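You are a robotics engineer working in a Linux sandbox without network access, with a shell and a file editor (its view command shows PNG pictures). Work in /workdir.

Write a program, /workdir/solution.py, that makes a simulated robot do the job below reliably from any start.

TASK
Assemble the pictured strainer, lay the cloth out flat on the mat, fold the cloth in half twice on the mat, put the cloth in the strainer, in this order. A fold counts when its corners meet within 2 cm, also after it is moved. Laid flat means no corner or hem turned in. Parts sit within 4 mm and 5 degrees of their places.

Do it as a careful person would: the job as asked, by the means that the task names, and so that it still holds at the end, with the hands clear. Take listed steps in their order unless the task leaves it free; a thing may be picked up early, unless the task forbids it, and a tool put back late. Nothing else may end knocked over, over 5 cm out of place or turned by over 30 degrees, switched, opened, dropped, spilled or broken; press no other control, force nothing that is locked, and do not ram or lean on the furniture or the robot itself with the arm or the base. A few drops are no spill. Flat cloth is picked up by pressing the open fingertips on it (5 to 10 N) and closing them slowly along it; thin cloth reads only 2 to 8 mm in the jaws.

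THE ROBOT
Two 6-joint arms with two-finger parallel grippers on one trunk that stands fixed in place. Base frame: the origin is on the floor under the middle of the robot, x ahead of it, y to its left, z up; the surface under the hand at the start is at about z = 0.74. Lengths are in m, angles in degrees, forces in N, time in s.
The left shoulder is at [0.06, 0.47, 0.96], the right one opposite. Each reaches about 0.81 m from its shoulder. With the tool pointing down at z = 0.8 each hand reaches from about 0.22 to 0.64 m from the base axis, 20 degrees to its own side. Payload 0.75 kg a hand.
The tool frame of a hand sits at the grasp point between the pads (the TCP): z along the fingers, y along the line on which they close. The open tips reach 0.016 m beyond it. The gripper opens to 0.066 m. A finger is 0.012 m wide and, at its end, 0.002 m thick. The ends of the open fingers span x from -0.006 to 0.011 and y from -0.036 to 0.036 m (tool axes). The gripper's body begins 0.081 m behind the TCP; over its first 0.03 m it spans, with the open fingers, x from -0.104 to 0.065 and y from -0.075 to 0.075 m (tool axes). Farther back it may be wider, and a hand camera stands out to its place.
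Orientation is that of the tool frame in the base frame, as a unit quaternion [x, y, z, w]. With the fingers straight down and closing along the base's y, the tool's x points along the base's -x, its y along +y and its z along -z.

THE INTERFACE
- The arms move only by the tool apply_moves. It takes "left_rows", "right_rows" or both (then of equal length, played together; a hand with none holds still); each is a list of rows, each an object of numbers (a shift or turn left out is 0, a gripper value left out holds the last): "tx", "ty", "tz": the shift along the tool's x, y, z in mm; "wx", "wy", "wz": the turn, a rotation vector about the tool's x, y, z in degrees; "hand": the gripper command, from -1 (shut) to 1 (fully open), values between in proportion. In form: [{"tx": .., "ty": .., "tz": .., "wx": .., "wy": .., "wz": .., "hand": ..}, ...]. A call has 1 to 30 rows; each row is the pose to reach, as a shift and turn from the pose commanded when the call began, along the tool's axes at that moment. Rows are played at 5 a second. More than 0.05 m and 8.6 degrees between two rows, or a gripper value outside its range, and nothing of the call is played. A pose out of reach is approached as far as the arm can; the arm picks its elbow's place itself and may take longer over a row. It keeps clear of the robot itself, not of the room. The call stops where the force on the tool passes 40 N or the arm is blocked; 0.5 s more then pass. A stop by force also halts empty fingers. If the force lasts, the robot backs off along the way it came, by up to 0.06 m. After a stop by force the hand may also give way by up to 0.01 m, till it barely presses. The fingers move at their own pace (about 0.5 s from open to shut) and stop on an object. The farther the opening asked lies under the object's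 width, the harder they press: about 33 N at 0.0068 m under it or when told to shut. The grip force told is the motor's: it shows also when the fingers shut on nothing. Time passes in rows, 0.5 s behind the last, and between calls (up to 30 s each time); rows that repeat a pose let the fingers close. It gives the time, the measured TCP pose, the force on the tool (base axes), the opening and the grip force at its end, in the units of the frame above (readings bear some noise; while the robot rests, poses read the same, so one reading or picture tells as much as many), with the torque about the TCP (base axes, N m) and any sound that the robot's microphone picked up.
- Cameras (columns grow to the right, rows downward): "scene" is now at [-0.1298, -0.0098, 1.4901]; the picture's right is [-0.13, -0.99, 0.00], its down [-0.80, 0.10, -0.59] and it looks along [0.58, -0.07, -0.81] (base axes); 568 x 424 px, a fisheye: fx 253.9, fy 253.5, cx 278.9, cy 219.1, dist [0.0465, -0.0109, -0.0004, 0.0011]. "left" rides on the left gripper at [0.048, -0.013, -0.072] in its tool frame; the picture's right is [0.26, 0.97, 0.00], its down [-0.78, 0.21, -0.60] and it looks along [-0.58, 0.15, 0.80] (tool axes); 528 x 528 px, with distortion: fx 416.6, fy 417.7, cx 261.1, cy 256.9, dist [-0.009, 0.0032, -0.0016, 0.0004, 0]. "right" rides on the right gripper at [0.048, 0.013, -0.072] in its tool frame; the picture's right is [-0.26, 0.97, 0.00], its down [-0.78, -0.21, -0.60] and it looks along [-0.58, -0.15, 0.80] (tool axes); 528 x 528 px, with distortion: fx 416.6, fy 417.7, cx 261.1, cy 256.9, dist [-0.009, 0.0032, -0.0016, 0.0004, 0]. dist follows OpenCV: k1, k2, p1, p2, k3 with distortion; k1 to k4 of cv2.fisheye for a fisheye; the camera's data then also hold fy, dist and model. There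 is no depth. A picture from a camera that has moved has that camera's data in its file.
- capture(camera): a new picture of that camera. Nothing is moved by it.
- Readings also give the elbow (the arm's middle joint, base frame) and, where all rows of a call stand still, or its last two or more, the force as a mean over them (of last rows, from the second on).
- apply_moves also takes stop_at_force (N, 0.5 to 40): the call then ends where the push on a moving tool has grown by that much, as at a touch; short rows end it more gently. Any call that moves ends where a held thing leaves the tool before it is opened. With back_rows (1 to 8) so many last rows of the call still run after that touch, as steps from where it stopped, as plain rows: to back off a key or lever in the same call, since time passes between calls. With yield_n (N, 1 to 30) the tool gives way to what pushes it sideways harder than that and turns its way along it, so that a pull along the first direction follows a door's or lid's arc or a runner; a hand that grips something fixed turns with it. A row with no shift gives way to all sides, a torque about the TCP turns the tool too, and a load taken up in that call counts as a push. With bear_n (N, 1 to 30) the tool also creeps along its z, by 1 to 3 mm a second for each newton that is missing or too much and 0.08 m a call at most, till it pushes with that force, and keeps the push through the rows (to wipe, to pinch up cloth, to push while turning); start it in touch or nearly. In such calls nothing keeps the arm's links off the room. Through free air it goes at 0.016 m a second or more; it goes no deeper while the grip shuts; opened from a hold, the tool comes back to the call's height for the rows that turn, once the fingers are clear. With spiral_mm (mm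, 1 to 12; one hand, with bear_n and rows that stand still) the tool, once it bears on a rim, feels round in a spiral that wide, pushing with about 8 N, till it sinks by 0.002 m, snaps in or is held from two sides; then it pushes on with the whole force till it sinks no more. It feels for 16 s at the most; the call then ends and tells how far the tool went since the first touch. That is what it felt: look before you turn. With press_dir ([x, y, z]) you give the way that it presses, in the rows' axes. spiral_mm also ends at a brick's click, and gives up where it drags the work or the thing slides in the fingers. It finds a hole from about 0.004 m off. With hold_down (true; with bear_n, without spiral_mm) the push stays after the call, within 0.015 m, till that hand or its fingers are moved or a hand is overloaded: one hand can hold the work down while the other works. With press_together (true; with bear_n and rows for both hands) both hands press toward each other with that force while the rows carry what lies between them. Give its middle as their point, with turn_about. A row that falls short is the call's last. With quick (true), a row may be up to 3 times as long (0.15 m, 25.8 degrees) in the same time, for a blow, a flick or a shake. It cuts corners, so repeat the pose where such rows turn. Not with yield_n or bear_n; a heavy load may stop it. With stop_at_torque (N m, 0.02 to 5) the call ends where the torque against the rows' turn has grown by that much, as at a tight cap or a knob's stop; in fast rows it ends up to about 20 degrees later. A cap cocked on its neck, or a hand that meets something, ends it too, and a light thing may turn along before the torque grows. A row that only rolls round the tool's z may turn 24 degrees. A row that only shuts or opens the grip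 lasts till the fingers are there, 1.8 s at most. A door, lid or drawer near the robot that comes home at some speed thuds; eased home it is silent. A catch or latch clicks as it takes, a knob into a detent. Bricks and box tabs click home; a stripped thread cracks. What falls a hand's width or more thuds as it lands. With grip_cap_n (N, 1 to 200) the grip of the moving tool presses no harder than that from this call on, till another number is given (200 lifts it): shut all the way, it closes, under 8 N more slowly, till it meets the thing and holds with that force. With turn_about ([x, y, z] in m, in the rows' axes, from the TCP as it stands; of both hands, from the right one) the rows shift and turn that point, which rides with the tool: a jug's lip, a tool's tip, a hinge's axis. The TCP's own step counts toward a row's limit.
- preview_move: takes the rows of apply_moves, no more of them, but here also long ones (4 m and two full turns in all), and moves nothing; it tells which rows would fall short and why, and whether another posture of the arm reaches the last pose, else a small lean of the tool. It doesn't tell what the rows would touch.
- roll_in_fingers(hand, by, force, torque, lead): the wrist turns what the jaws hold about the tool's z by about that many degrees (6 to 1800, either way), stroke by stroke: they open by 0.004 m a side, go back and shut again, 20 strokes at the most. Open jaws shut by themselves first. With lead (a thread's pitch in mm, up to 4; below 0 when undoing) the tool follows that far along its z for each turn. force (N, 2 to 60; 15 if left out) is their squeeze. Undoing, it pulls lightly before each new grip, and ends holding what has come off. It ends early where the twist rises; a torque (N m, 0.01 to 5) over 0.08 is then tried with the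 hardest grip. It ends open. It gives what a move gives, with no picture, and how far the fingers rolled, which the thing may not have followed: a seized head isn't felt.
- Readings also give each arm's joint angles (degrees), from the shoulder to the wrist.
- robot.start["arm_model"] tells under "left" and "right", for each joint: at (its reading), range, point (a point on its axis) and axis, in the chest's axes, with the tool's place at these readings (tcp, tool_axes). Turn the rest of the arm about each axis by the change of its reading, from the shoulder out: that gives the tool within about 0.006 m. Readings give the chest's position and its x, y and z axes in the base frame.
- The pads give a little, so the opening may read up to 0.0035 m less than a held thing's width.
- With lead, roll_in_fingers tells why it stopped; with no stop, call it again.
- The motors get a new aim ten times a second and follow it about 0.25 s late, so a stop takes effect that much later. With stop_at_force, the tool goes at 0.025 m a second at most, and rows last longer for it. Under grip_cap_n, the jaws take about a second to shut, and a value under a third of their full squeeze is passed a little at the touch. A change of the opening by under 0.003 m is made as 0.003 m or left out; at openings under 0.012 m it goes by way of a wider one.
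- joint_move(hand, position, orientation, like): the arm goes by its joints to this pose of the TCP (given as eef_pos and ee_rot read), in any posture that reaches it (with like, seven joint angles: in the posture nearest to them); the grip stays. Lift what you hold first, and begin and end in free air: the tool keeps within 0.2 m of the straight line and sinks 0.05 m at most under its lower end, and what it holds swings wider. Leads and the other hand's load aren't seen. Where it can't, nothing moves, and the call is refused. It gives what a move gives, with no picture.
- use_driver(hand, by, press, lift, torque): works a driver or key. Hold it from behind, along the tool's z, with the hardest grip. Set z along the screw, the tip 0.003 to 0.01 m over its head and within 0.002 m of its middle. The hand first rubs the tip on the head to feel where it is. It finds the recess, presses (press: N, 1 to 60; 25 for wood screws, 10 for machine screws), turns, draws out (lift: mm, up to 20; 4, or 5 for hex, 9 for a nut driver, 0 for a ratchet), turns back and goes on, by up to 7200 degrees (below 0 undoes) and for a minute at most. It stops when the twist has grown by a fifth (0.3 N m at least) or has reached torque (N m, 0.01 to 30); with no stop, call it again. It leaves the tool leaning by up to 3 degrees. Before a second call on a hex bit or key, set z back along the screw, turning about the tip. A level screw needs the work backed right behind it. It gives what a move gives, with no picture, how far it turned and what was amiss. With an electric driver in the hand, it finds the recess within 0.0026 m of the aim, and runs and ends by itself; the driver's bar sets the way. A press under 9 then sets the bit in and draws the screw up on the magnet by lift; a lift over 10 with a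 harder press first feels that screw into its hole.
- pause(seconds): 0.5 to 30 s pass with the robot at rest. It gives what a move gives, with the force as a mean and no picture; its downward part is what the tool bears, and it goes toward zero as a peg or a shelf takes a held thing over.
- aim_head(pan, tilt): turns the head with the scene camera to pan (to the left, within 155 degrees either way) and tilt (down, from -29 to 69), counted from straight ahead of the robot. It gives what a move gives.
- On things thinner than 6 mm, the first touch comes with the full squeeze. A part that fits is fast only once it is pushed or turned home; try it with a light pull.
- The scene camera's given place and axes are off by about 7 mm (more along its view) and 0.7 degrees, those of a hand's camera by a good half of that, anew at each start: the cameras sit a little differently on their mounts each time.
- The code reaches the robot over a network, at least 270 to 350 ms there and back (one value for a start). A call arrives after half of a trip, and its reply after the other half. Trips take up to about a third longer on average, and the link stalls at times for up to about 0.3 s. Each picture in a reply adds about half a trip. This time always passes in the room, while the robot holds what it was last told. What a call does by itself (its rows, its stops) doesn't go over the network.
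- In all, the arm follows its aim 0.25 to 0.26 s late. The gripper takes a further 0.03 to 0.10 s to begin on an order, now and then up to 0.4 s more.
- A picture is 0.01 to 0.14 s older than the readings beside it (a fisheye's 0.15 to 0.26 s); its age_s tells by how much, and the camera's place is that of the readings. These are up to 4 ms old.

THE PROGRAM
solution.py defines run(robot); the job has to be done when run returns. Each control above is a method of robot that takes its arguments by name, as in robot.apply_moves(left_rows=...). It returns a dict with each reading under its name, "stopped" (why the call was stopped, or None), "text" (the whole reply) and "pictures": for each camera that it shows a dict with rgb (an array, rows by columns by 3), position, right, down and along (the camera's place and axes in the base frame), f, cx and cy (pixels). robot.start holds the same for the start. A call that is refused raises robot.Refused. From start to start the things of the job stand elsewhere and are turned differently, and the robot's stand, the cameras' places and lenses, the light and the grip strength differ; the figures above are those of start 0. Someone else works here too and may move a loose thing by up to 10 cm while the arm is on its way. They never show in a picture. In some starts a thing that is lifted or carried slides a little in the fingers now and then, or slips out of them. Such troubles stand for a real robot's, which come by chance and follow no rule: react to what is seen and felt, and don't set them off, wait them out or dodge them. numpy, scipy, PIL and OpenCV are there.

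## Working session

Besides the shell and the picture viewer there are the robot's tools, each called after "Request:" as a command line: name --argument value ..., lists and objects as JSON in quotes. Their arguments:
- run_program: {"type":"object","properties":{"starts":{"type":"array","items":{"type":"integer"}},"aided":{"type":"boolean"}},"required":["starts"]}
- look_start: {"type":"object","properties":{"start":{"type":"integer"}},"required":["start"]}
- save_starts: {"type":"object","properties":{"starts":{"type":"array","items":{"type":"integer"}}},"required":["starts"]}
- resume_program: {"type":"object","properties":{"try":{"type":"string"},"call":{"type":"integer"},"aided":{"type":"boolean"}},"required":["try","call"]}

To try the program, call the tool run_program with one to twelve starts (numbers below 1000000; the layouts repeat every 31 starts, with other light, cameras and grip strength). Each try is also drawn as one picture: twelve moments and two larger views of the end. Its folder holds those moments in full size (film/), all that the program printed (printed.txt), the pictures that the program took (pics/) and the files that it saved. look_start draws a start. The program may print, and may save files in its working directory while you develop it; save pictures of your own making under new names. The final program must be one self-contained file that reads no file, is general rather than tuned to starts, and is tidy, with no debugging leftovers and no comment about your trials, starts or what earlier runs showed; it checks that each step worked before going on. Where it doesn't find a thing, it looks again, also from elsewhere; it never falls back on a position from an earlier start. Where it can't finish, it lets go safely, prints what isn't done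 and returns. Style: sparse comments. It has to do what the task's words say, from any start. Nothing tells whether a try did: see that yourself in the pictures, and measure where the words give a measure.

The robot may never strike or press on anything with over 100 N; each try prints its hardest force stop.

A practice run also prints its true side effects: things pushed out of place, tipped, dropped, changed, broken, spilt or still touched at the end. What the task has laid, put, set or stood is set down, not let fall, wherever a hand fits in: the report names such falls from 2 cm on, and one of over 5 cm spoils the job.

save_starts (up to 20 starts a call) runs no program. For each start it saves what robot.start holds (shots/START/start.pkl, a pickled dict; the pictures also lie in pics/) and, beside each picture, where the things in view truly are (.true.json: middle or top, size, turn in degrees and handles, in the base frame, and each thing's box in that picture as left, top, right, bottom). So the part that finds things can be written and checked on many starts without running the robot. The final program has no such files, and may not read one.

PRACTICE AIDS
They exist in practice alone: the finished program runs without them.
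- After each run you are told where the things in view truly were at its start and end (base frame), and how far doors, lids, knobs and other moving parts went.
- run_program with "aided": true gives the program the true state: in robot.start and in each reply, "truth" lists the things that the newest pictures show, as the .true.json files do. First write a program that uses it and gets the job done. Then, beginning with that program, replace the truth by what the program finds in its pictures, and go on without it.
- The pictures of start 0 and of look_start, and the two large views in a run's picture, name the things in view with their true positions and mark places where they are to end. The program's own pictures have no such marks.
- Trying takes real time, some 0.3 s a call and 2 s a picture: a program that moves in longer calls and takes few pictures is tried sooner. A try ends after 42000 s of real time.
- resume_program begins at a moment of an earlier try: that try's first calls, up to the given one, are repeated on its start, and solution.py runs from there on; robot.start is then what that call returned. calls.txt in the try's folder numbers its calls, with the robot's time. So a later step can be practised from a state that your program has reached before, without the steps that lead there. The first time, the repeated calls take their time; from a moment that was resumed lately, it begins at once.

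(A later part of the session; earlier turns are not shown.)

```bash
cd /workdir && cat src/60_cloth_vision.py src/70_cloth.py | cut -c1-220
```

```text
# ---------------------------------------------------------------- seeing the cloth

SIDE = 0.27
TABLE_EDGE = 0.236
STRIPE = 0.035
Corner = collections.namedtuple('Corner', 'place inward angle doubt index')


def stripes(view):
    return ramp(view.red, 0.2, 0.5) * ramp(view.blue, -0.36, -0.26) * ~view.dark


def paleness(view):
    return ramp(view.blue, -0.34, -0.25) * ramp(view.red, -0.07, -0.01) * ramp(view.blue, 0.03, -0.02) * ~view.dark


def linen(view):
    """How much each pixel looks like the cloth. Paper is told from it by being a little bluer."""
    pale = paleness(view)
    plain = (pale > 0.9) & (view.red < 0.1)
    striped = plain & (blur(stripes(view), 3) > 0.02)
    if striped.sum() < 30:
        return pale
    paper = plain & (blur((view.blue - np.median(view.blue[striped]) - 0.036) * plain, 2.5) > 0)
    paper = cv2.morphologyEx(np.uint8(paper), cv2.MORPH_OPEN, disc(2))
    count, labels, stats, _ = cv2.connectedComponentsWithStats(paper)
    sheets = np.isin(labels, np.flatnonzero(stats[:, cv2.CC_STAT_AREA] > 500)) & (paper > 0)
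    return pale * (1 - cv2.dilate(np.uint8(sheets), disc(3)))


def bright(view):
    """Which pixels are about as bright as the cloth: that tells it from the grey floor and the sieve's mesh."""
    light, near = view.light + view.red, blur(stripes(view) * linen(view), 3) > 0.1
    return light > np.percentile(light[near], 60) - 0.5 if near.any() else ~view.dark


def cloth_places(view):
    """Where the scene camera shows bright, faintly striped patches on the table, the likeliest first."""
    plan = Plan([0.51, 0, TABLE + 0.015], 0.28, 0.67, 0.003)
    pale, red, light, seen = plan.map(view, linen(view), view.red, view.light)
    patch = cv2.morphologyEx(np.uint8((pale > 0.5) & (light > np.median(light[seen]) + 0.1)), cv2.MORPH_OPEN, disc(3))
    count, labels, _, middles = cv2.connectedComponentsWithStats(patch)
    lines = ramp(red - cv2.morphologyEx(red, cv2.MORPH_OPEN, disc(3)), 0.03, 0.1) * cv2.erode(patch, disc(2))
    weights = np.bincount(labels.ravel(), lines.ravel(), count)
    return [plan.place(middles[i, ::-1]) for i in np.argsort(-weights)[:2] if weights[i] > 3]


def line_through(points):
    """A point on the line that fits the points, and its direction."""
    line = cv2.fitLine(np.float32(points[:, :2] * 1000), cv2.DIST_HUBER, 2, 0.01, 0.001).ravel().astype(float)
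    return at(line[2:] / 1000, points[0, 2]), at(line[:2], 0)


def crossing(a, b):
    return a[0] + a[1] * np.linalg.lstsq(np.c_[a[1], -b[1]], b[0] - a[0], rcond=None)[0][0]


class Sight:
    """The cloth's footprint as the views show it."""

    def __init__(self, views, centre, half=0.3, step=0.001):
        self.views = views  # DBG
        for view in views:
            hands = cv2.morphologyEx(np.uint8(view.dark), cv2.MORPH_OPEN, disc(6))
            view.hidden = view.hidden | (cv2.dilate(hands, disc(8)) > 0)
        self.plan = plan = Plan(centre + UP * 0.001, half, half, step)
        in_sieve = centre[2] > MAT_TOP + 0.01
        on_table = (plan.points[..., 0] > TABLE_EDGE + 0.008) & ~in_sieve
        likeness = hull(plan, views, paleness if in_sieve else linen) * np.maximum(hull(plan, views, bright), on_table)
        mask = cv2.morphologyEx(np.uint8(blur(likeness, 1) > 0.5), cv2.MORPH_OPEN, disc((0.004 if in_sieve else 0.002) / step))
        mask = cv2.morphologyEx(mask, cv2.MORPH_CLOSE, disc(0.003 / step))
        self.maps = [plan.map(view, stripes(view), view.light) for view in views]
        self.red, seen = np.max([(red * seen, seen) for red, _, seen in self.maps], 0)
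        count, labels = cv2.connectedComponents(mask)
        weights = np.bincount(labels.ravel(), self.red.ravel() * mask.ravel(), count)
        mask = np.uint8((labels == np.argmax(weights)) & (mask > 0))
        contours = cv2.findContours(mask, cv2.RETR_EXTERNAL, cv2.CHAIN_APPROX_NONE)[0]
        self.mask = cv2.drawContours(mask, contours, -1, 1, -1) > 0
        self.outline = plan.place(contours[0][:, 0, ::-1]) if contours else np.zeros((0, 3))
        self.points = plan.points[self.mask]
        self.area = self.mask.sum() * (step / SIDE) ** 2
        self.found = self.area > 0.06 and weights.max() * step ** 2 > 5e-5
        self.middle = (self.points.min(0) + self.points.max(0)) / 2 if self.found else centre
        self.seen = cv2.erode(np.uint8(seen), disc(3), borderValue=0)
        self.whole = self.found and plan.read(self.seen, self.outline).mean() > 0.995
        dbg_sight(self)  # DBG

    def inward(self, p, radius=0.03):
        near = self.points[norm(self.points[:, :2] - p[:2]) < radius]
        return unit(at(near.mean(0) - p, 0))

    def gap(self, p):
        return norm(self.outline[:, :2] - p[:2]).min()

    def walk(self, start, steps):
        return self.outline[(start + np.asarray(steps)) % len(self.outline)]

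    def shading(self, p):
        """How unevenly the cloth round p is lit: little where it lies flat."""
        near = (norm(self.plan.points[..., :2] - p[:2]) < 0.022) & (cv2.erode(np.uint8(self.mask), disc(1)) > 0)
        samples = [light[near & seen & (red < 0.05)] for red, light, seen in self.maps]
        return np.mean([sample.std() for sample in samples if len(sample) > 40] or [0.1])

    def unlike_corner(self, place, inward):
        """How poorly the stripes near place match those of the cloth's corners, which have one beside either hem."""
        along = np.arange(0.006, 0.034, 0.002)[:, None]
        misfits = []
        for u, v in itertools.permutations([spin(45) @ inward, spin(-45) @ inward]):
            stripe = max(self.plan.read(self.red, place + u * along + v * (gap + slope * (along - 0.006))).mean()
                         - abs(gap - STRIPE) / 0.04 - 0.7 * abs(slope)
                         for gap in STRIPE + np.linspace(-0.01, 0.01, 11) for slope in np.linspace(-0.3, 0.3, 7))
            margin = self.plan.read(self.red, place + u * along + v * np.arange(0.003, 0.022, 0.002)[:, None, None]).mean()
            misfits.append(1.8 * (1 - max(stripe, 0)) + 15 * min(margin, 0.1))
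        return min(misfits)

    def corners(self):
        """The convex corners of the outline, those most like a corner of flat cloth first."""
        out, reach = self.outline, 22
        back, ahead = unit(np.roll(out, reach, 0) - out), unit(np.roll(out, -reach, 0) - out)
        sharpness = np.where(self.plan.read(self.mask, out + unit(back + ahead) * 0.006) > 0.5, (back * ahead).sum(1), -1)
        found = []
        for i in np.flatnonzero((sharpness >= maximum_filter1d(sharpness, 2 * reach, mode='wrap')) & (sharpness > -0.7)):
            legs = [self.walk(i, way * np.arange(6, 34)) for way in (1, -1)]
            lines = [line_through(leg) for leg in legs]
            ways = [way * np.sign(way @ (leg[-1] - leg[0])) for (_, way), leg in zip(lines, legs)]
            angle, place = np.degrees(np.arccos(np.clip(ways[0] @ ways[1], -1, 1))), crossing(*lines)
            blunt, inward = min(self.gap(place), 0.015), unit(ways[0] + ways[1])
            place = place if blunt < 0.005 else out[i]
            doubt = (max(angle - 90, 0) / 29 + blunt / 0.03 + min(self.shading(out[i]), 0.1) / 0.042 + self.unlike_corner(place, inward)
                     + 3 * (self.plan.read(self.seen, place[None])[0] < 0.5))
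            found.append(Corner(place, inward, angle, doubt, i))
        return sorted(found, key=lambda corner: corner.doubt)

    def legs(self, corner):
        """The points up to which the outline runs straight from the corner, both ways."""
        for way in (1, -1):
            walk = self.walk(corner.index, way * np.arange(130))
            bows = [np.abs(np.cross(walk[:n] - corner.place, unit(walk[n] - corner.place))[:, 2]).max() for n in range(20, 130)]
            yield walk[19 + np.argmax(np.r_[bows, 1] > 0.005)]

    def off_hem(self, a, b):
        """How far the outline between two corners is from being a straight edge as long as the cloth's side."""
        count = wrap(b.index - a.index, len(self.outline))
        edge = self.walk(a.index, np.arange(abs(count) + 1, dtype=int) * int(np.sign(count)))
        bow = np.abs(np.cross(edge - a.place, unit(b.place - a.place))[:, 2]).max()
        return abs(norm(b.place - a.place) - SIDE) + bow

    def pairs(self):
        """Pairs of corners that may be neighbouring corners of the cloth, with their doubts, the likeliest first."""
        found = [(a.doubt + b.doubt + min(self.off_hem(a, b) / 0.02, 2), a, b) for a, b in itertools.combinations(self.corners, 2)
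                 if 0.14 < norm(a.place - b.place) < SIDE + 0.025]
        return sorted(found, key=lambda pair: pair[0])

    def quad(self):
        """The crossings of four straight lines along the outline: near left, near right, far right and far left."""
        box = np.array([at(p, self.plan.z) for p in cv2.boxPoints(cv2.minAreaRect(np.float32(self.outline[:, :2])))])
        for band in (0.03, 0.012, 0.008):
            lines = []
            for a, b in zip(box, np.roll(box, -1, 0)):
                along, across = ((self.outline - a) @ np.c_[unit(b - a), np.cross(unit(b - a), UP)]).T
                near = self.outline[(np.abs(across) < band) & (np.abs(along - norm(b - a) / 2) < 0.42 * norm(b - a))]
                lines.append(line_through(np.r_[near, [a, b]]))
            box = np.array([crossing(lines[i - 1], lines[i]) for i in range(4)])
        slant = wrap(heading(box[0] + box[1] - box[2] - box[3]), 90)
        return np.array(sorted(box, key=lambda p: (heading(p - box.mean(0)) - slant - 90) % 360))

    def rectangle(self):
        """The quad's corners as the outline has them, its side lengths, and how far the outline strays from it."""
        quad = self.quad()
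        ends = list(zip(quad, np.roll(quad, -1, 0)))
        marks = np.concatenate([np.linspace(a, b, 60) for a, b in ends])
        distances = norm(marks[:, None, :2] - self.outline[None, :, :2])
        stray = max(distances.min(0).max(), distances.min(1).max())
        places = [corner.place for corner in self.corners]
        corners = np.array([min(places + [p], key=lambda q: norm(q - p) or 0.012) for p in quad])
        return corners, np.array([norm(b - a) for a, b in ends]), stray


# ---------------------------------------------------------------- handling the cloth

PRESS = 6.0
EMPTY = 0.0007
FIRM = 0.0014
LEANS = np.array([np.zeros(3)] + [toward(way) * size for size in range(4, 62, 4) for way in range(0, 360, 30)])
# The open fingertips close along a heading and meet at the spot, while the hand slides that way by so much.
# Slack is how far the heading may be changed; another try is made so much farther along it.
Pinch = collections.namedtuple('Pinch', 'spot closing opening slide slack creep press', defaults=(0, 0, 0, PRESS))
# Letting go: the hands' lean, how far they open, how far they then sweep on, and how far they rise while opening.
Release = collections.namedtuple('Release', 'lean opening sweep lift')
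PLAIN, LOW, SWEEP = Release(0, 0.03, 0, 0), Release(0, 0.04, 0, -0.007), Release(30, 0.016, 0.028, 0.005)


def upright(T):
    """A tool's lean, as a rotation vector in degrees, and its orientation without it."""
    lean = unit(np.cross(T[:3, 2], UP)) * np.degrees(np.arccos(min(1, -T[2, 2])))
    return lean, turn(-np.radians(lean)) @ T[:3, :3]


def pairings(options):
    """Choices of one (cost, poses...) for each arm in which the arms keep apart: their costs and first poses, cheapest first."""
    for choice in sorted(itertools.product(*options.values()), key=lambda c: sum(option[0] for option in c)):
        poses = {arm: option[1] for arm, option in zip(options, choice)}
        if len(choice) == 1 or (all(hand_gap(A, B) > 0.011 for A, B in zip(choice[0][1:], choice[1][1:]))
                                and arm_gap({arm: arm.reach(T, margin=-3) for arm, T in poses.items()}) > 0.008):
            yield sum(option[0] for option in choice), poses


def together(options):
    return next(pairings(options), (np.inf, None))


def part(routes, first, end=None):
    return {arm: route[first:end] for arm, route in routes.items()}


def stage(routes, index):
    return {arm: route[index] for arm, route in routes.items()}


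def standing(point, R, opening):
    """The pose in which the lowest edge of the fingertips is as high as the point below their middle."""
    return pose(point + UP * (0.006 * abs(R[2, 0]) + opening / 2 * abs(R[2, 1])) - R[:, 2] * TIP, R)


class Handling:
    """Looking at, pinching, carrying and releasing cloth with one hand or both."""

    def __init__(self, rig, mat, sieve):
        self.rig, self.mat = rig, mat
        self.middle = mat[:3, 3]
        self.note_strainer(sieve)

    def note_strainer(self, sieve):
        dish = sieve @ inverse(SIEVE_SEAT)
        self.sieve = sieve
        self.obstacles = [(DISH, dish), (SIEVE, sieve)] + [(RAIL, dish @ seat) for seat in RAIL_SEATS]

    def ground(self, p):
        if square_distance(self.sieve, p) < 0.101:
            return self.sieve[2, 3] + MESH_HEIGHT
        return MAT_TOP if square_distance(self.mat, p) < MAT_HALF else TABLE

    def crowding(self, T):
        """A cost for a hand close to the strainer, the table or what stands behind the mat; infinite if too close."""
        body = apply(T, HAND.points)
        low = body[body[:, 2] < 0.85]
        room = body[body[:, 0] > 0.22, 2].min(initial=1) - MAT_TOP + 0.005
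        if len(low):
            room = min([room] + [shape.distance(S, low) for shape, S in self.obstacles])
        behind = body[body[:, 1] < self.middle[1] + 0.3] - self.middle
        beyond = (behind[:, 0] - MAT_HALF - 0.15 * behind[:, 2]).max(initial=0)
        return np.inf if room < 0.003 else 100 * (max(0, 0.012 - room) + beyond)

    # ------------------------------------------------------------ looking

    def viewpoints(self, arm, centre, radius, yaws):
        """Costs and poses from which the hand camera sees a circle on the table, steeply and whole."""
        marks = centre + np.array([toward(way) * radius * size for way in range(0, 360, 30) for size in (0.6, 1)])
        found = []
        for yaw, lean, row in itertools.product(yaws, range(-18, 31, 6), (-0.2, -0.1, 0)):
            T = arm.viewpoint(centre, tool_down(yaw, lean), 0.12 + 1.7 * radius, row)
            if T[2, 3] > SAFE_HEIGHT + 0.05 and arm.reach(T, margin=4) is not None:
                own = apply(inverse(T @ arm.mount), marks)
                seen = View.sample(~arm.fingers, own[:, :2] / own[:, 2:] * arm.lens[0] + arm.lens[1])
                found.append((lean / 20 + 10 * (1 - seen.mean()) + self.crowding(T), T))
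        return sorted(found, key=lambda option: option[0])[:20]

    def look(self, centre, radius=0.19):
        """Two pictures of the cloth's place: one from each free hand, or both from the hand that gets there."""
        centre = at(centre, self.ground(centre))
        options = {arm: self.viewpoints(arm, centre, radius, arm.bearing(centre) * np.array([1, 0.6, 0.2]))
< truncated lines 275-284 >
...   for _, T in found[:1]:
                    self.rig.go({arm: T})
                    views.append(self.rig.look(arm))
        if not views:
            raise Failed('no hand camera gets to see the cloth')
        return Sight(views, centre)

    def find(self, guess=None, radius=0.19):
        """A sight of the whole cloth."""
        def places():
            if guess is not None:
                yield guess
            self.rig.park()
            yield from cloth_places(self.rig.look())
            yield from (self.middle + [dx, dy, 0] for dx, dy in ((0.08, 0.33), (0, 0), (-0.05, -0.325), (0, 0.55)))

        for place in places():
            with contextlib.suppress(Failed):
                sight = self.look(place, radius)
                if sight.found and not sight.whole:
                    sight = self.look(sight.middle, 0.22)
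                if sight.found:
                    return sight
        raise Failed('the cloth was not found')

    # ------------------------------------------------------------ planning

    def grips(self, arm, pinch, flip):
        """Costs and tool poses for the pinch, with the hand camera on one side of the closing line."""
        found, others = [], [other.tool(other.goal) for other in self.rig.holding]
        for swerve, lean in itertools.product(np.arange(-pinch.slack, pinch.slack + 1, 15), range(-44, 45, 4)):
            closing = pinch.closing + swerve
            end = standing(at(pinch.spot, self.ground(pinch.spot)), tool_down(closing + flip, lean), pinch.opening)
            T = shifted(end, -toward(pinch.closing) * pinch.slide)
            if all(arm.reach(S, margin=2) is not None for S in (T, backed(T, 0.05), end)) and all(hand_gap(T, S) > 0.015 for S in others):
                cost = abs(swerve) / 15 + abs(lean) / 20 + abs(wrap(closing + flip - arm.bearing(pinch.spot))) / 120 + self.crowding(T)
                found += [(cost, T, end)] * bool(cost < np.inf and self.crowding(end) < np.inf)
        return found

    def holds(self, arm, point, before, swing, lean):
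        """Costs and poses with the fingertips at point that follow the pose before, turned by swing and leaned as wanted."""
        leaned, R = upright(before)
        roll = arm.reach(before, margin=-3)[5]
        twists = (0, 9, -9) if abs(roll) > 2.6 else (0,)
        costs = norm(LEANS - lean) / 10 + (norm(LEANS - leaned) / 12) ** 2
        for i, twist in itertools.product(np.argsort(costs), twists):
            S = turn(np.radians(LEANS[i])) @ spin(swing + twist) @ R
            T = pose(point - S[:, 2] * TIP, S)
            joints = arm.reach(T, margin=2)
            if joints is not None and abs(joints[5] - roll) < 2.8 and self.crowding(T) < 2:
                yield costs[i] + abs(twist) / 10, T, nudged(before, difference(T, before) / 2)

    def plan(self, poses, routes, turns=None, lean=0):
        """Cost and routes of poses that take the fingertips through the points, turning them about the vertical by so many degrees."""
        begin = {arm: arm.reach(T, margin=-3) for arm, T in poses.items()}
        if any(q is None for q in begin.values()):
            return np.inf, None
        total, legs = 0, []
        for i in range(len(next(iter(routes.values())))):
            for count in (1, 20, 90):
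                cost, leg = together({arm: list(itertools.islice(self.holds(
                    arm, np.array(routes[arm][i], float), T, np.diff(turns[arm], prepend=0)[i] if turns else 0, lean), count))
                    for arm, T in poses.items()})
                if leg:
                    break
            else:
                dbg('no leg', i, [routes[arm][i] for arm in routes]) if os.environ.get('LEGS') else None  # DBG
                return np.inf, None
            total, poses, legs = total + cost, leg, legs + [leg]
        planned = {arm: [leg[arm] for leg in legs] for arm in poses}
        try:
            self.rig.lines(planned, 0.03, begin)
        except Failed:
            return np.inf, None
        return total / len(legs), planned

    def choose(self, pinches, routes=None, turns=None):
        """The cost and the poses of the best way to make the pinches and then follow the routes."""
        options = {(arm, flip): self.grips(arm, pinch, flip) for arm, pinch in pinches.items() for flip in (90, -90)}
        best = np.inf, None
        for flips in itertools.product((90, -90), repeat=len(pinches)):
            for cost, poses in itertools.islice(pairings({arm: options[arm, flip] for arm, flip in zip(pinches, flips)}), 0, 12, 4):
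                if cost < best[0] and self.way_up(poses):
                    cost += self.plan(poses, routes, turns)[0] if routes else 0
                    best = min(best, (cost, poses), key=lambda b: b[0])
                    if cost < np.inf:
                        break
        return best

    # ------------------------------------------------------------ touching

    def way_up(self, poses, sweep=np.zeros(3)):
        """Routes that take the hands from these poses, after a level sweep, up to a safe height."""
        routes = {}
        for arm, T in poses.items():
            p, back = tips(T) + sweep, at(-T[:3, 2], 0)
            routes[arm] = [p, p + back * 0.02 + UP * 0.035, at(p + back * 0.06, max(SAFE_HEIGHT, p[2] + 0.06))][0 if sweep.any() else 1:]
        return self.plan(poses, routes)[1]

    def come_down(self, poses, ends, openings):
        """Bring the hands from above, the way they would leave the poses, to the ends; a hand that has no part makes room."""
        rig, above = self.rig, self.way_up(poses)
        if not above:
            raise Failed('the hands do not get down to the cloth')
        if len(poses) + len(rig.holding) == 1:
            rig.park(rig.other(*poses))
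        rig.go(stage(above, -1), openings)
        return rig.follow({arm: [above[arm][0], T] for arm, T in ends.items()}, 0.025)

    def pinch(self, pinches, poses, least=FIRM, tries=3, most=FULL_OPEN):
        """Come down on the cloth and pinch it; a hand that gets too little tries again, wider. True if every hand holds some.

        A hand that reads more than most has caught several layers: it tries again, narrower.
        """
        rig, arms = self.rig, list(poses)
        self.come_down(poses, {arm: backed(T, 0.016) for arm, T in poses.items()}, {arm: pinches[arm].opening for arm in arms})
        rig.holding += arms
        for left in reversed(range(tries)):
            if rig.stopped or not self.gather(pinches, poses):
                return False
            if max(arm.width for arm in arms) > most:
                wider, most = -0.012, FULL_OPEN
            else:
                wider, arms = 0.012, [arm for arm in arms if arm.width < least]
            if not arms or not left:
                break
            pinches = {arm: pinches[arm]._replace(spot=pinches[arm].spot + toward(pinches[arm].closing) * pinches[arm].creep,
                                                  opening=min(pinches[arm].opening + wider, FULL_OPEN)) for arm in arms}
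            poses = {arm: shifted(poses[arm], toward(pinches[arm].closing) * pinches[arm].creep) for arm in arms}
            rig.follow({arm: [shifted(arm.tool(arm.goal), UP * 0.004)] for arm in arms}, widths=dict.fromkeys(arms, 0.02))
            rig.follow({arm: [backed(T, 0.016)] for arm, T in poses.items()}, 0.008, widths={arm: pinches[arm].opening for arm in arms})
        return self.has_cloth()

    def smooth(self, strokes, height):
        """Stroke outward over a corner with each shut hand, at that height, press it down and draw it on by the stroke's slide."""
        poses = self.choose(strokes)[1]
        if not poses:
            raise Failed('the hands do not reach the cloth\'s corners')
        begin = {arm: shifted(T, UP * height - toward(strokes[arm].closing) * 0.03) for arm, T in poses.items()}
        done = (self.come_down(begin, begin, 0.0) and self.rig.follow({arm: [shifted(T, UP * height)] for arm, T in poses.items()}, 0.008)
                and self.gather(strokes, poses))
        self.withdraw(list(poses))
        return done

    def creep(self, routes):
        """Follow the routes in short moves, taking out after each what the joints have lagged."""
        paths = self.rig.lines(routes, 0.0075)
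        for i in range(len(next(iter(paths.values())))):
            if not self.rig.play(part(paths, i, i + 1), stop_at_force=25):
                return False
            dbg('creep', [(mm(difference(arm.tool(), arm.tool(arm.goal)))[:3].tolist(), dbg_lower_tip(arm)) for arm in paths])  # DBG
            for arm in paths:
                arm.bias = arm.bias + 0.7 * np.clip(arm.goal - arm.q, -0.02, 0.02)
        return True

    def drag(self, routes, opening):
        """Press the fingertips on the cloth at the first poses and draw it through the others, making up for the arms' lag."""
        rig, arms, begin = self.rig, list(routes), stage(routes, 0)
        done = self.come_down(begin, {arm: shifted(T, UP * 0.016) for arm, T in begin.items()}, opening)
        rig.settle(arms, 0.002, 1, 2)
        lead = dict.fromkeys(arms, np.zeros(3))
        for i in [*range(len(routes[arms[0]])), -1]:
            poses = stage(routes, i)
            done = done and rig.follow({arm: [shifted(T, lead[arm])] for arm, T in poses.items()}, 0.008, forces=dict.fromkeys(arms, -4.5 * UP))
            lead = {arm: np.clip(lead[arm] + 0.5 * at(tips(T) - tips(arm.tool()), 0), -0.015, 0.015) for arm, T in poses.items()}
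            dbg('drawn', i, [(mm(tips(arm.tool()) - tips(T)).tolist(), last_force(arm)) for arm, T in poses.items()]); dbg_layers('D', self)  # DBG
        rig.follow({arm: [shifted(arm.tool(), UP * z) for z in (0.002, 0.02)] for arm in arms}, 0.01)
        self.withdraw(arms)
        return done

    def draw(self, spots, middles, swings):
        """Draw the cloth with a shut hand on each spot, so that its middle passes through the points, turned by the swings."""
        pinches = {arm: Pinch(spot, heading(spot - middles[0]), 0, slack=90) for arm, spot in spots.items()}
        points = {arm: [at(p + spin(s) @ (spot - middles[0]), MAT_TOP + 0.008) for p, s in zip(middles[1:], swings[1:])] for arm, spot in spots.items()}
        turns = dict.fromkeys(spots, swings[1:])
        poses = self.choose(pinches, points, turns)[1]
        if not poses:
            raise Failed('the hands do not reach across the cloth')
        routes = self.plan(poses, points, turns)[1]
        dbg('draw', [[int(norm(upright(T)[0])) for T in [poses[arm]] + route] for arm, route in routes.items()])  # DBG
        return self.drag({arm: [standing(at(tips(T), MAT_TOP + 0.002), T[:3, :3], 0.004) for T in [poses[arm]] + route] for arm, route in routes.items()}, 0.0)

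    def gather(self, pinches, poses):
        """Press the open fingertips down and close them slowly."""
        rig, arms = self.rig, list(poses)
        rig.settle(arms, 0.002, 1, 2)
        if not rig.follow({arm: [shifted(T, -UP * 0.001)] for arm, T in poses.items()}, 0.006):
            return False
        rig.play({arm: [arm.goal] * 2 for arm in arms}, None, {arm: np.outer([0.5, 1], -pinches[arm].press * UP) for arm in arms})
        dbg('pressed', [(arm.name, mm(difference(arm.tool(), T)), last_force(arm), np.round(T[:3, 0], 1), int(norm(upright(T)[0]))) for arm, T in poses.items()])  # DBG
        shares = np.linspace(0, 1, 6)[1:]
        slides = {arm: toward(pinches[arm].closing) * pinches[arm].slide for arm in arms}
        routes = {arm: [shifted(T, slides[arm] * s) for s in shares] for arm, T in poses.items()}
        forces = {arm: 50 * slides[arm] - pinches[arm].press * UP for arm in arms}
        done = rig.play(rig.lines(routes, 0.05), {arm: pinches[arm].opening * (1 - shares) for arm in arms}, forces)
        if not done and 'left the tool' in rig.stopped:
            # A first wrinkle that slips from between the fingers ends the call early.
            done = rig.follow(part(routes, -1), widths=dict.fromkeys(arms, 0), forces=forces)
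        dbg('pinched', [(arm.name, arm.width, mm(difference(arm.tool(), routes[arm][-1]))[:3]) for arm in arms], [round(pinches[arm].opening * 1000) for arm in arms])  # DBG
        return done

    def has_cloth(self):
        return not self.rig.stopped and all(arm.width > EMPTY for arm in self.rig.holding)

    def held_at(self):
        return {arm: tips(arm.tool(arm.goal)) for arm in self.rig.holding}

    def carry(self, routes, turns=None, step=0.025, lean=0):
        """Take the fingertips through the routes. True if the cloth is still held at the end."""
        planned = self.plan({arm: arm.tool(arm.goal) for arm in routes}, routes, turns, lean)[1]
        if not planned:
            raise Failed('the hands do not reach the cloth\'s place')
        self.rig.follow(planned, step)
        return self.has_cloth()

    def release(self, style=PLAIN, way=np.zeros(3), keep=()):
        """Open while the hands move along way, which unrolls the pinched hem, and rise. The arms in keep hold on."""
        rig = self.rig
        poses, rig.holding = {arm: arm.tool(arm.goal) for arm in rig.holding if arm not in keep}, list(keep)
        way = way * (style.sweep > 0)
        ends = self.plan(poses, {arm: [tips(T) + way * style.opening / 2 + UP * style.lift] for arm, T in poses.items()})[1]
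        paths = rig.lines({arm: [nudged(T, difference(ends[arm][0] if ends else T, T) * s) for s in (1 / 3, 2 / 3, 1)] for arm, T in poses.items()}, 0.05)
        rig.play(paths, {arm: np.linspace(0, style.opening, len(path) + 1)[1:] for arm, path in paths.items()})
        self.withdraw(list(poses), way * style.sweep)

    def withdraw(self, arms, sweep=np.zeros(3)):
        poses = {arm: arm.tool(arm.goal) for arm in arms}
        straight = {arm: [shifted(T, UP * 0.1)] for arm, T in poses.items()}
        self.rig.follow(self.way_up(poses, sweep) or self.way_up(poses) or straight, 0.018)

    def put_down(self):
        """Lower whatever the hands still hold, and let go."""
        points = self.held_at()
        with contextlib.suppress(Failed):
            if max(p[2] for p in points.values()) > MAT_TOP + 0.03:
                low = {arm: np.clip(at(p, 0), self.middle + [-0.12, -0.12, 0.02], self.middle + [0.1, 0.35, 0.02]) for arm, p in points.items()}
                self.carry({arm: [at(low[arm], p[2]), low[arm]] for arm, p in points.items()})
        self.release()

    def attempt(self, step, *arguments):
        """Run a step; what it leaves in the hands is put down. True if it came to its end."""
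        done = False
        dbg_time(); dbg('STEP', step.__name__)  # DBG
        with contextlib.suppress(Failed, self.rig.robot.Refused):
            step = dbg_trouble(step)  # DBG
            done = step(*arguments)
        if self.rig.holding:
            self.put_down()
        dbg('DONE', step.__name__, done, dbg_widths(self))  # DBG
        return done
```

```bash
cd /workdir && cat src/75_spread.py
```

```text
# ---------------------------------------------------------------- laying the cloth flat

AWAY = toward(0)
# Where the fingertips meet, along the hem and inward from a corner, and their opening.
HEM_GRIPS = [(0.014, 0.011, 0.032), (0.014, 0.016, 0.04)]
ONE_LAYER = 0.0033


def corner_pinch(corner, along, grip, straight=False):
    """A pinch across that hem of the corner which runs most nearly along the given way; also the hem's direction."""
    inset, depth, opening = grip
    side = np.sign(np.cross(along, corner.inward)[2]) or 1
    hem = along if straight else spin(-45 * side) @ corner.inward
    inward = spin(90 * side) @ hem
    return Pinch(corner.place + hem * inset + inward * depth, heading(inward), opening, slack=45, creep=0.006), hem


def tip_pinch(corner, top_layer):
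    """A pinch across the corner's tip; a narrow one takes only the top layer."""
    depth, opening = (0.02, 0.026) if top_layer else (0.015, 0.042)
    return Pinch(corner.place + corner.inward * depth, heading(corner.inward) + 90, opening, slack=45)


def second_pinches(sight, held, doubled):
    """Costs and pinches on a corner next to the held one or, unless the cloth lies doubled, on a hem by the farthest."""
    farthest = norm(sight.outline - held).max()
    for corner in sight.corners:
        distance = norm(corner.place - held)
        if doubled:
            if 0.17 < distance < 0.29:
                yield corner.doubt, tip_pinch(corner, True)
        elif distance > max(farthest - 0.015, SIDE):
            for hem in sight.legs(corner):
                length = min(norm(hem - corner.place), 0.11)
                spot = corner.place + unit(hem - corner.place) * max(length - 0.02, 0.02)
                inward = sight.inward(spot, 0.015)
                yield (corner.doubt + abs(corner.angle - 90) / 30 + 3 - 30 * length,
                       Pinch(spot + inward * 0.011, heading(inward), 0.032, slack=30, creep=0.006))
        elif distance > 0.19:
            yield 2 * corner.doubt - 1, corner_pinch(corner, unit(held - corner.place), HEM_GRIPS[0])[0]


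def is_square(sight, area, side, stray):
    """Whether the footprint is a square of at least that area and side, from which the outline strays no farther."""
    if sight.area < area:
        return False
    _, sides, strays = sight.rectangle()
    dbg('square?', sight.area, np.round(sides * 1000), strays)  # DBG
    return sides.min() > side and strays < stray


class Spreading(Handling):
    def __init__(self, rig, mat, sieve):
        super().__init__(rig, mat, sieve)
        # The flat cloth's place: on the mat, and as far as it allows in both arms' reach.
        self.place = self.middle + [-0.012, np.clip(-0.4 * self.middle[1], -0.02, 0.01), 0]
        self.aloft = at([0.45, self.place[1] + 0.015], 1.01)
        # Pinched corners stay curled up. Once the cloth has been turned over, the near ones curl down, as the folds need them.
        self.turned_over = False

    def over_edge(self, end, length, low):
        """A landing that draws the hanging cloth up over the table's near edge, which unrolls its hem."""
        marks = (0.02, length + 0.04), (-0.08, length + 0.025), (-0.08, low), (0.01, low)
        return [at([self.middle[0] - MAT_HALF + x, end[1]], TABLE + z) for x, z in marks] + [end]

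    def lay(self, routes, way, style, keep=()):
        """Follow the routes, which go that way and down to the mat, and let go there."""
        if not self.carry(routes, step=0.018, lean=np.cross(-way, UP) * style.lean):
            return False
        self.release(style, way, keep)
        return True

    def line(self, middle, width):
        return {arm: middle + [0, arm.side * width / 2, 0] for arm in self.rig.arms}

    def through(self, points):
        return self.carry({arm: [p] for arm, p in points.items()})

    def stretch(self, width):
        """Part the hands over the mat till the cloth just holds them back; returns how far apart they are then, or None if it is lost."""
        rig, lags = self.rig, []
        for wanted in np.arange(min(width, 0.39) - 0.012, 0.4, 0.012):
            if not self.through(self.line(self.aloft, wanted)):
                return None
            width = tips(rig.left.tool())[1] - tips(rig.right.tool())[1]
            lags.append(wanted - width)
            if len(lags) > 2 and lags[-1] > min(np.min(lags[1:]), 0.003) + 0.0045:
                break
        dbg('stretched', width, dbg_widths(self)); dbg_cloth('taut', self)  # DBG
        return width - 0.002

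    def laying_path(self, width, gathered):
        length = min(SIDE - gathered, SIDE ** 2 / (width + 0.025))
        end = self.place + [length - SIDE / 2, max(0, self.middle[1] - 0.145 + width / 2 - self.place[1]), 0.008]
        return self.over_edge(end, length, length - 0.035)

    def lay_out(self, width, gathered, style, keep=()):
        """Lay the cloth that hangs between the hands down."""
        if width is None:
            return False
        first, *path = [self.line(p, width) for p in self.laying_path(width, gathered)]
        if not self.through(first):
            return False
        self.rig.rest(0.8)
        dbg_cloth('curtain', self); dbg(dbg_widths(self))  # DBG
        return self.lay({arm: [points[arm] for points in path] for arm in self.rig.arms}, AWAY, style, keep)

    # ------------------------------------------------------------ from a heap

    def take_corner(self, corners, top_layer):
        """Pinch the first corner in reach, with the left hand if it gets there. Returns the arm that holds it."""
        for arm, corner in itertools.product(self.rig.arms, corners):
            pinches = {arm: tip_pinch(corner, top_layer)}
            cost, poses = self.choose(pinches)
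            if cost < 8:
                dbg('CORNER', arm.name, corner.place, corner.doubt, 'off', dbg_off(self, corner.place), cost, top_layer)  # DBG
                return arm if self.pinch(pinches, poses, tries=2, most=ONE_LAYER if top_layer else FULL_OPEN) else None
        raise Failed('no corner of the cloth is in reach')

    def hang(self, arm, point, roll):
        """Lift the held cloth clear of the table and bring it to point, with the wrist at that angle."""
        T = arm.tool(arm.goal)
        here, inward = tips(T), unit(at(point - tips(T), 0))
        swing = arm.bearing(point) + roll - arm.bearing(here) - wrap(heading(-upright(T)[1][:, 0]) - arm.bearing(here))
        self.rig.park(self.rig.other(arm))
        route = [here + inward * 0.03 + UP * 0.11, at(here + inward * 0.11, 1.09), point]
        return self.carry({arm: route}, {arm: np.array([0, 0.6, 1]) * swing})

    def trail(self):
        """The left hand hangs the cloth over the mat and draws it down along it. Returns the sight of it."""
        rig, start = self.rig, np.array([0.42, min(self.middle[1], -0.01), 1.13])
        if self.hang(rig.left, start, -30):
            rig.rest(1)
            if self.carry({rig.left: [start + [0, 0.02, -0.04], at(start + [0, 0.36, 0], MAT_TOP + 0.02)]}, step=0.02):
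                return self.look(start + [-0.02, 0.1, 0], 0.17)

    def take_second(self, sight, doubled):
        """The right hand pinches the likeliest of the second pinches that it reaches."""
        rig = self.rig
        dbg_cloth('kite', self); dbg('area', sight.area)  # DBG
        for cost, pinch in sorted(second_pinches(sight, self.held_at()[rig.left], doubled), key=lambda option: option[0]):
            dbg('tip', cost, pinch.spot[:2], 'off', dbg_off(self, pinch.spot), norm(pinch.spot - self.held_at()[rig.left]))  # DBG
            poses = self.choose({rig.right: pinch})[1]
            if poses:
                return self.pinch({rig.right: pinch}, poses, tries=2 + doubled, most=ONE_LAYER if doubled else FULL_OPEN)
        return False

    def take_up(self):
        """Lift the cloth with both hands and stretch it in front of the robot; returns how far apart they are, or None."""
        points = self.held_at()
        apart = points[self.rig.left] - points[self.rig.right]
        width = min(norm(apart) - 0.01, 0.39)
        routes = {arm: [points[arm] + UP * 0.05, p] for arm, p in self.line(self.aloft, width - 0.012).items()}
        return self.stretch(width) if self.carry(routes, dict.fromkeys(routes, [0, wrap(90 - heading(apart))])) else None

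    def open_out(self, corners, top_layer):
        """Hang the cloth from a corner, take it with the other hand as well, and lay it out.

        While it comes down doubled, the left hand holds on and the right one changes to a corner next to the held one.
        """
        rig, arm = self.rig, self.take_corner(corners, top_layer)
        if arm is rig.right:
            return (self.hang(arm, np.array([0.36, self.middle[1] - 0.06, 1.1]), 0)
                    and self.carry({arm: [at([0.34, 0.13], MAT_TOP + 0.02)]}, step=0.02))
        sight = arm and self.trail()
        for doubled in (False, True, True):
            if not (sight and sight.found and self.take_second(sight, doubled) and self.lay_out(self.take_up(), 0.02, LOW, [rig.left])):
                return False
            sight = self.look(self.place - AWAY * 0.02, 0.17)
            if sight.area > 0.7:
                break
        self.release(LOW)
        return True

    # ------------------------------------------------------------ by two corners

    def pair_job(self, sight, a, b, grip):
        """The cost of lifting the cloth by the corners a (left hand) and b and laying it on the mat, and a function that does so."""
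        rig, along, straight = self.rig, unit(b.place - a.place), sight.off_hem(a, b) < 0.04
        (left, left_hem), (right, right_hem) = corner_pinch(a, along, grip, straight), corner_pinch(b, -along, grip, straight)
        pinches, middle, apart = {rig.left: left, rig.right: right}, (left.spot + right.spot) / 2, left.spot - right.spot
        swing, gathered = wrap(90 - heading(apart)), grip[1] + grip[2] / 2
        width = np.clip(norm(b.place - a.place), 0.262, 0.272) - 2 * grip[0] + 0.003
        inward = unit(sight.points.mean(0) - middle)
        near = (spin(swing) @ inward)[0] > 0
        path = self.laying_path(width, gathered)
        lifts = [middle + inward * 0.01 + UP * 0.04, at(middle + inward * 0.04, 0.87), at(middle * 0.6 + path[0] * 0.4, 0.96),
                 at(middle * 0.3 + path[0] * 0.7, 1.02)]
        shares = np.array([0, 0, 0.5] + [1] * (len(path) + 1))
        slack = max(min(norm(apart), width) - 0.017, 0.15)
        widths = [norm(apart) - 0.004] + [slack] * 3 + [width] * len(path)
        routes = {arm: [p + spin(swing * s) @ unit(apart) * arm.side * w / 2 for p, s, w in zip(lifts + path, shares, widths)] for arm in rig.arms}
        turns = {arm: (swing + wrap(heading(-apart) - heading(hem))) * shares for arm, hem in zip(rig.arms, (left_hem, -right_hem))}
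        cost, poses = self.choose(pinches, routes, turns)

        def job():
            self.turned_over = near and sight.area > 0.6
            return (self.pinch(pinches, poses) and self.carry(part(routes, 0, 1)) and self.carry(part(routes, 1, 4), part(turns, 1, 4))
                    and self.lay_out(width if straight else self.stretch(slack + 0.01), gathered, PLAIN if near else LOW))

        dbg('hem', cost, [dbg_off(self, c.place) for c in (a, b)], [dbg_ids(self, c.place)[0] for c in (a, b)], straight, 'near' if near else 'far')  # DBG
        return cost + abs(swing) / 60 + 3 * (not near), job

    def lay_by_corners(self, sight, pairs, grip):
        best = np.inf, None
        for doubt, a, b in pairs:
            for left, right in ((a, b), (b, a)):
                if doubt + 1 < best[0] and left.place[1] > right.place[1] - 0.08:
                    cost, job = self.pair_job(sight, left, right, grip)
                    best = min(best, (doubt + cost / 3, job), key=lambda option: option[0])
        if best[1] is None:
            raise Failed('no two corners of the cloth are in reach')
        return best[1]()

    # ------------------------------------------------------------ truing

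    def square_up(self, sight, diagonal):
        """Press the corners of a diagonal down, and stretch it if it is the shorter one."""
        quad = sight.quad()
        lengths = norm(quad[:2] - quad[2:])
        near, far = sight.rectangle()[0][[diagonal, diagonal + 2]]
        short = (lengths[1 - diagonal] - lengths[diagonal]) / 2
        pull, outward = short + 0.007 if short > 0.003 else 0, unit(near - far)
        dbg('diagonal', diagonal, short, pull)  # DBG
        strokes = [Pinch(near + outward * (pull - 0.016), heading(outward), 0, pull, slack=90, press=4),
                   Pinch(far + outward * 0.016, heading(-outward), 0, slack=90, press=5)]
        return self.smooth(dict(zip(self.rig.arms, strokes[::-1] if diagonal else strokes)), 0.008)

    def draw_on_mat(self, sight):
        """Draw the flat cloth to its place by the two corners that lead."""
        quad = sight.quad()
        middle = quad.mean(0)
        leading = sorted(sorted(quad, key=lambda p: (middle - p) @ (self.place - middle))[:2], key=lambda p: -p[1])
        spots = {arm: p + unit(middle - p) * 0.05 for arm, p in zip(self.rig.arms, leading)}
        swing = -wrap(heading(quad[3] + quad[2] - quad[1] - quad[0]), 90)
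        return self.draw(spots, np.linspace(middle, self.place, 4), np.linspace(0, swing, 4))

    def on_mat(self, sight):
        dbg('on mat', square_distance(self.mat, sight.quad()).max() - MAT_HALF)  # DBG
        return square_distance(self.mat, sight.quad()).max() < MAT_HALF + 0.006

    def true_up(self, sight):
        """Bring a cloth that lies nearly flat onto the mat, press its corners down and make it square. Returns the new sight."""
        pressed = False
        for _ in range(5):
            quad = sight.quad()
            lengths = norm(quad[:2] - quad[2:])
            if not self.on_mat(sight) and self.attempt(self.draw_on_mat, sight):
                pass
            elif pressed and np.ptp(lengths) < 0.006:
                break
            else:
                for diagonal in np.argsort(-lengths)[int(pressed):]:
                    self.attempt(self.square_up, sight, diagonal)
                pressed = True
            sight = self.find(sight.middle)
            dbg_cloth('SQUARED', self)  # DBG
            if not is_square(sight, 0.97, 0.245, 0.022):
                break
        return sight

    def spread(self, sight, loose=None):
        """Lay the cloth flat on the mat, and return the sight of it. A folded cloth is first taken by the corner nearest to loose."""
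        pair_tries = fruitless = truings = 0
        self.turned_over = False
        for rounds in range(24):
            dbg_cloth('STATE', self); dbg('area', sight.area)  # DBG
            if (self.turned_over or rounds > 15) and is_square(sight, 0.99, 0.25, 0.019):
                sight, ease, truings = self.true_up(sight), min(truings, 3) / 3, truings + 1
                if is_square(sight, 1.02 - 0.025 * ease, 0.262 - 0.006 * ease, 0.012 + 0.002 * ease) and self.on_mat(sight):
                    return sight
            pairs = [pair for pair in sight.pairs() if pair[0] < (9 if sight.area > 0.7 else 7)][:3]
            if loose is None and pairs and sight.area > 0.33 and abs(sight.middle[1]) < 0.25 and pair_tries < (8 if sight.area > 0.7 else 2):
                done = self.attempt(self.lay_by_corners, sight, pairs, HEM_GRIPS[pair_tries // 2 % 2])
                pair_tries += 1 if done else 2
            else:
                skip = fruitless % max(1, min(3, len(sight.corners)))
                corners = sight.corners[skip:] + sight.corners[:skip] if loose is None else sorted(sight.corners, key=lambda c: norm(c.place - loose))
                done = self.attempt(self.open_out, corners, loose is not None)
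                pair_tries, fruitless, loose, self.turned_over = 0, fruitless + 1, None, False
            sight = self.find(self.place if done else sight.middle)
            fruitless *= sight.area < 0.62
        raise Failed('the cloth could not be laid flat')
```

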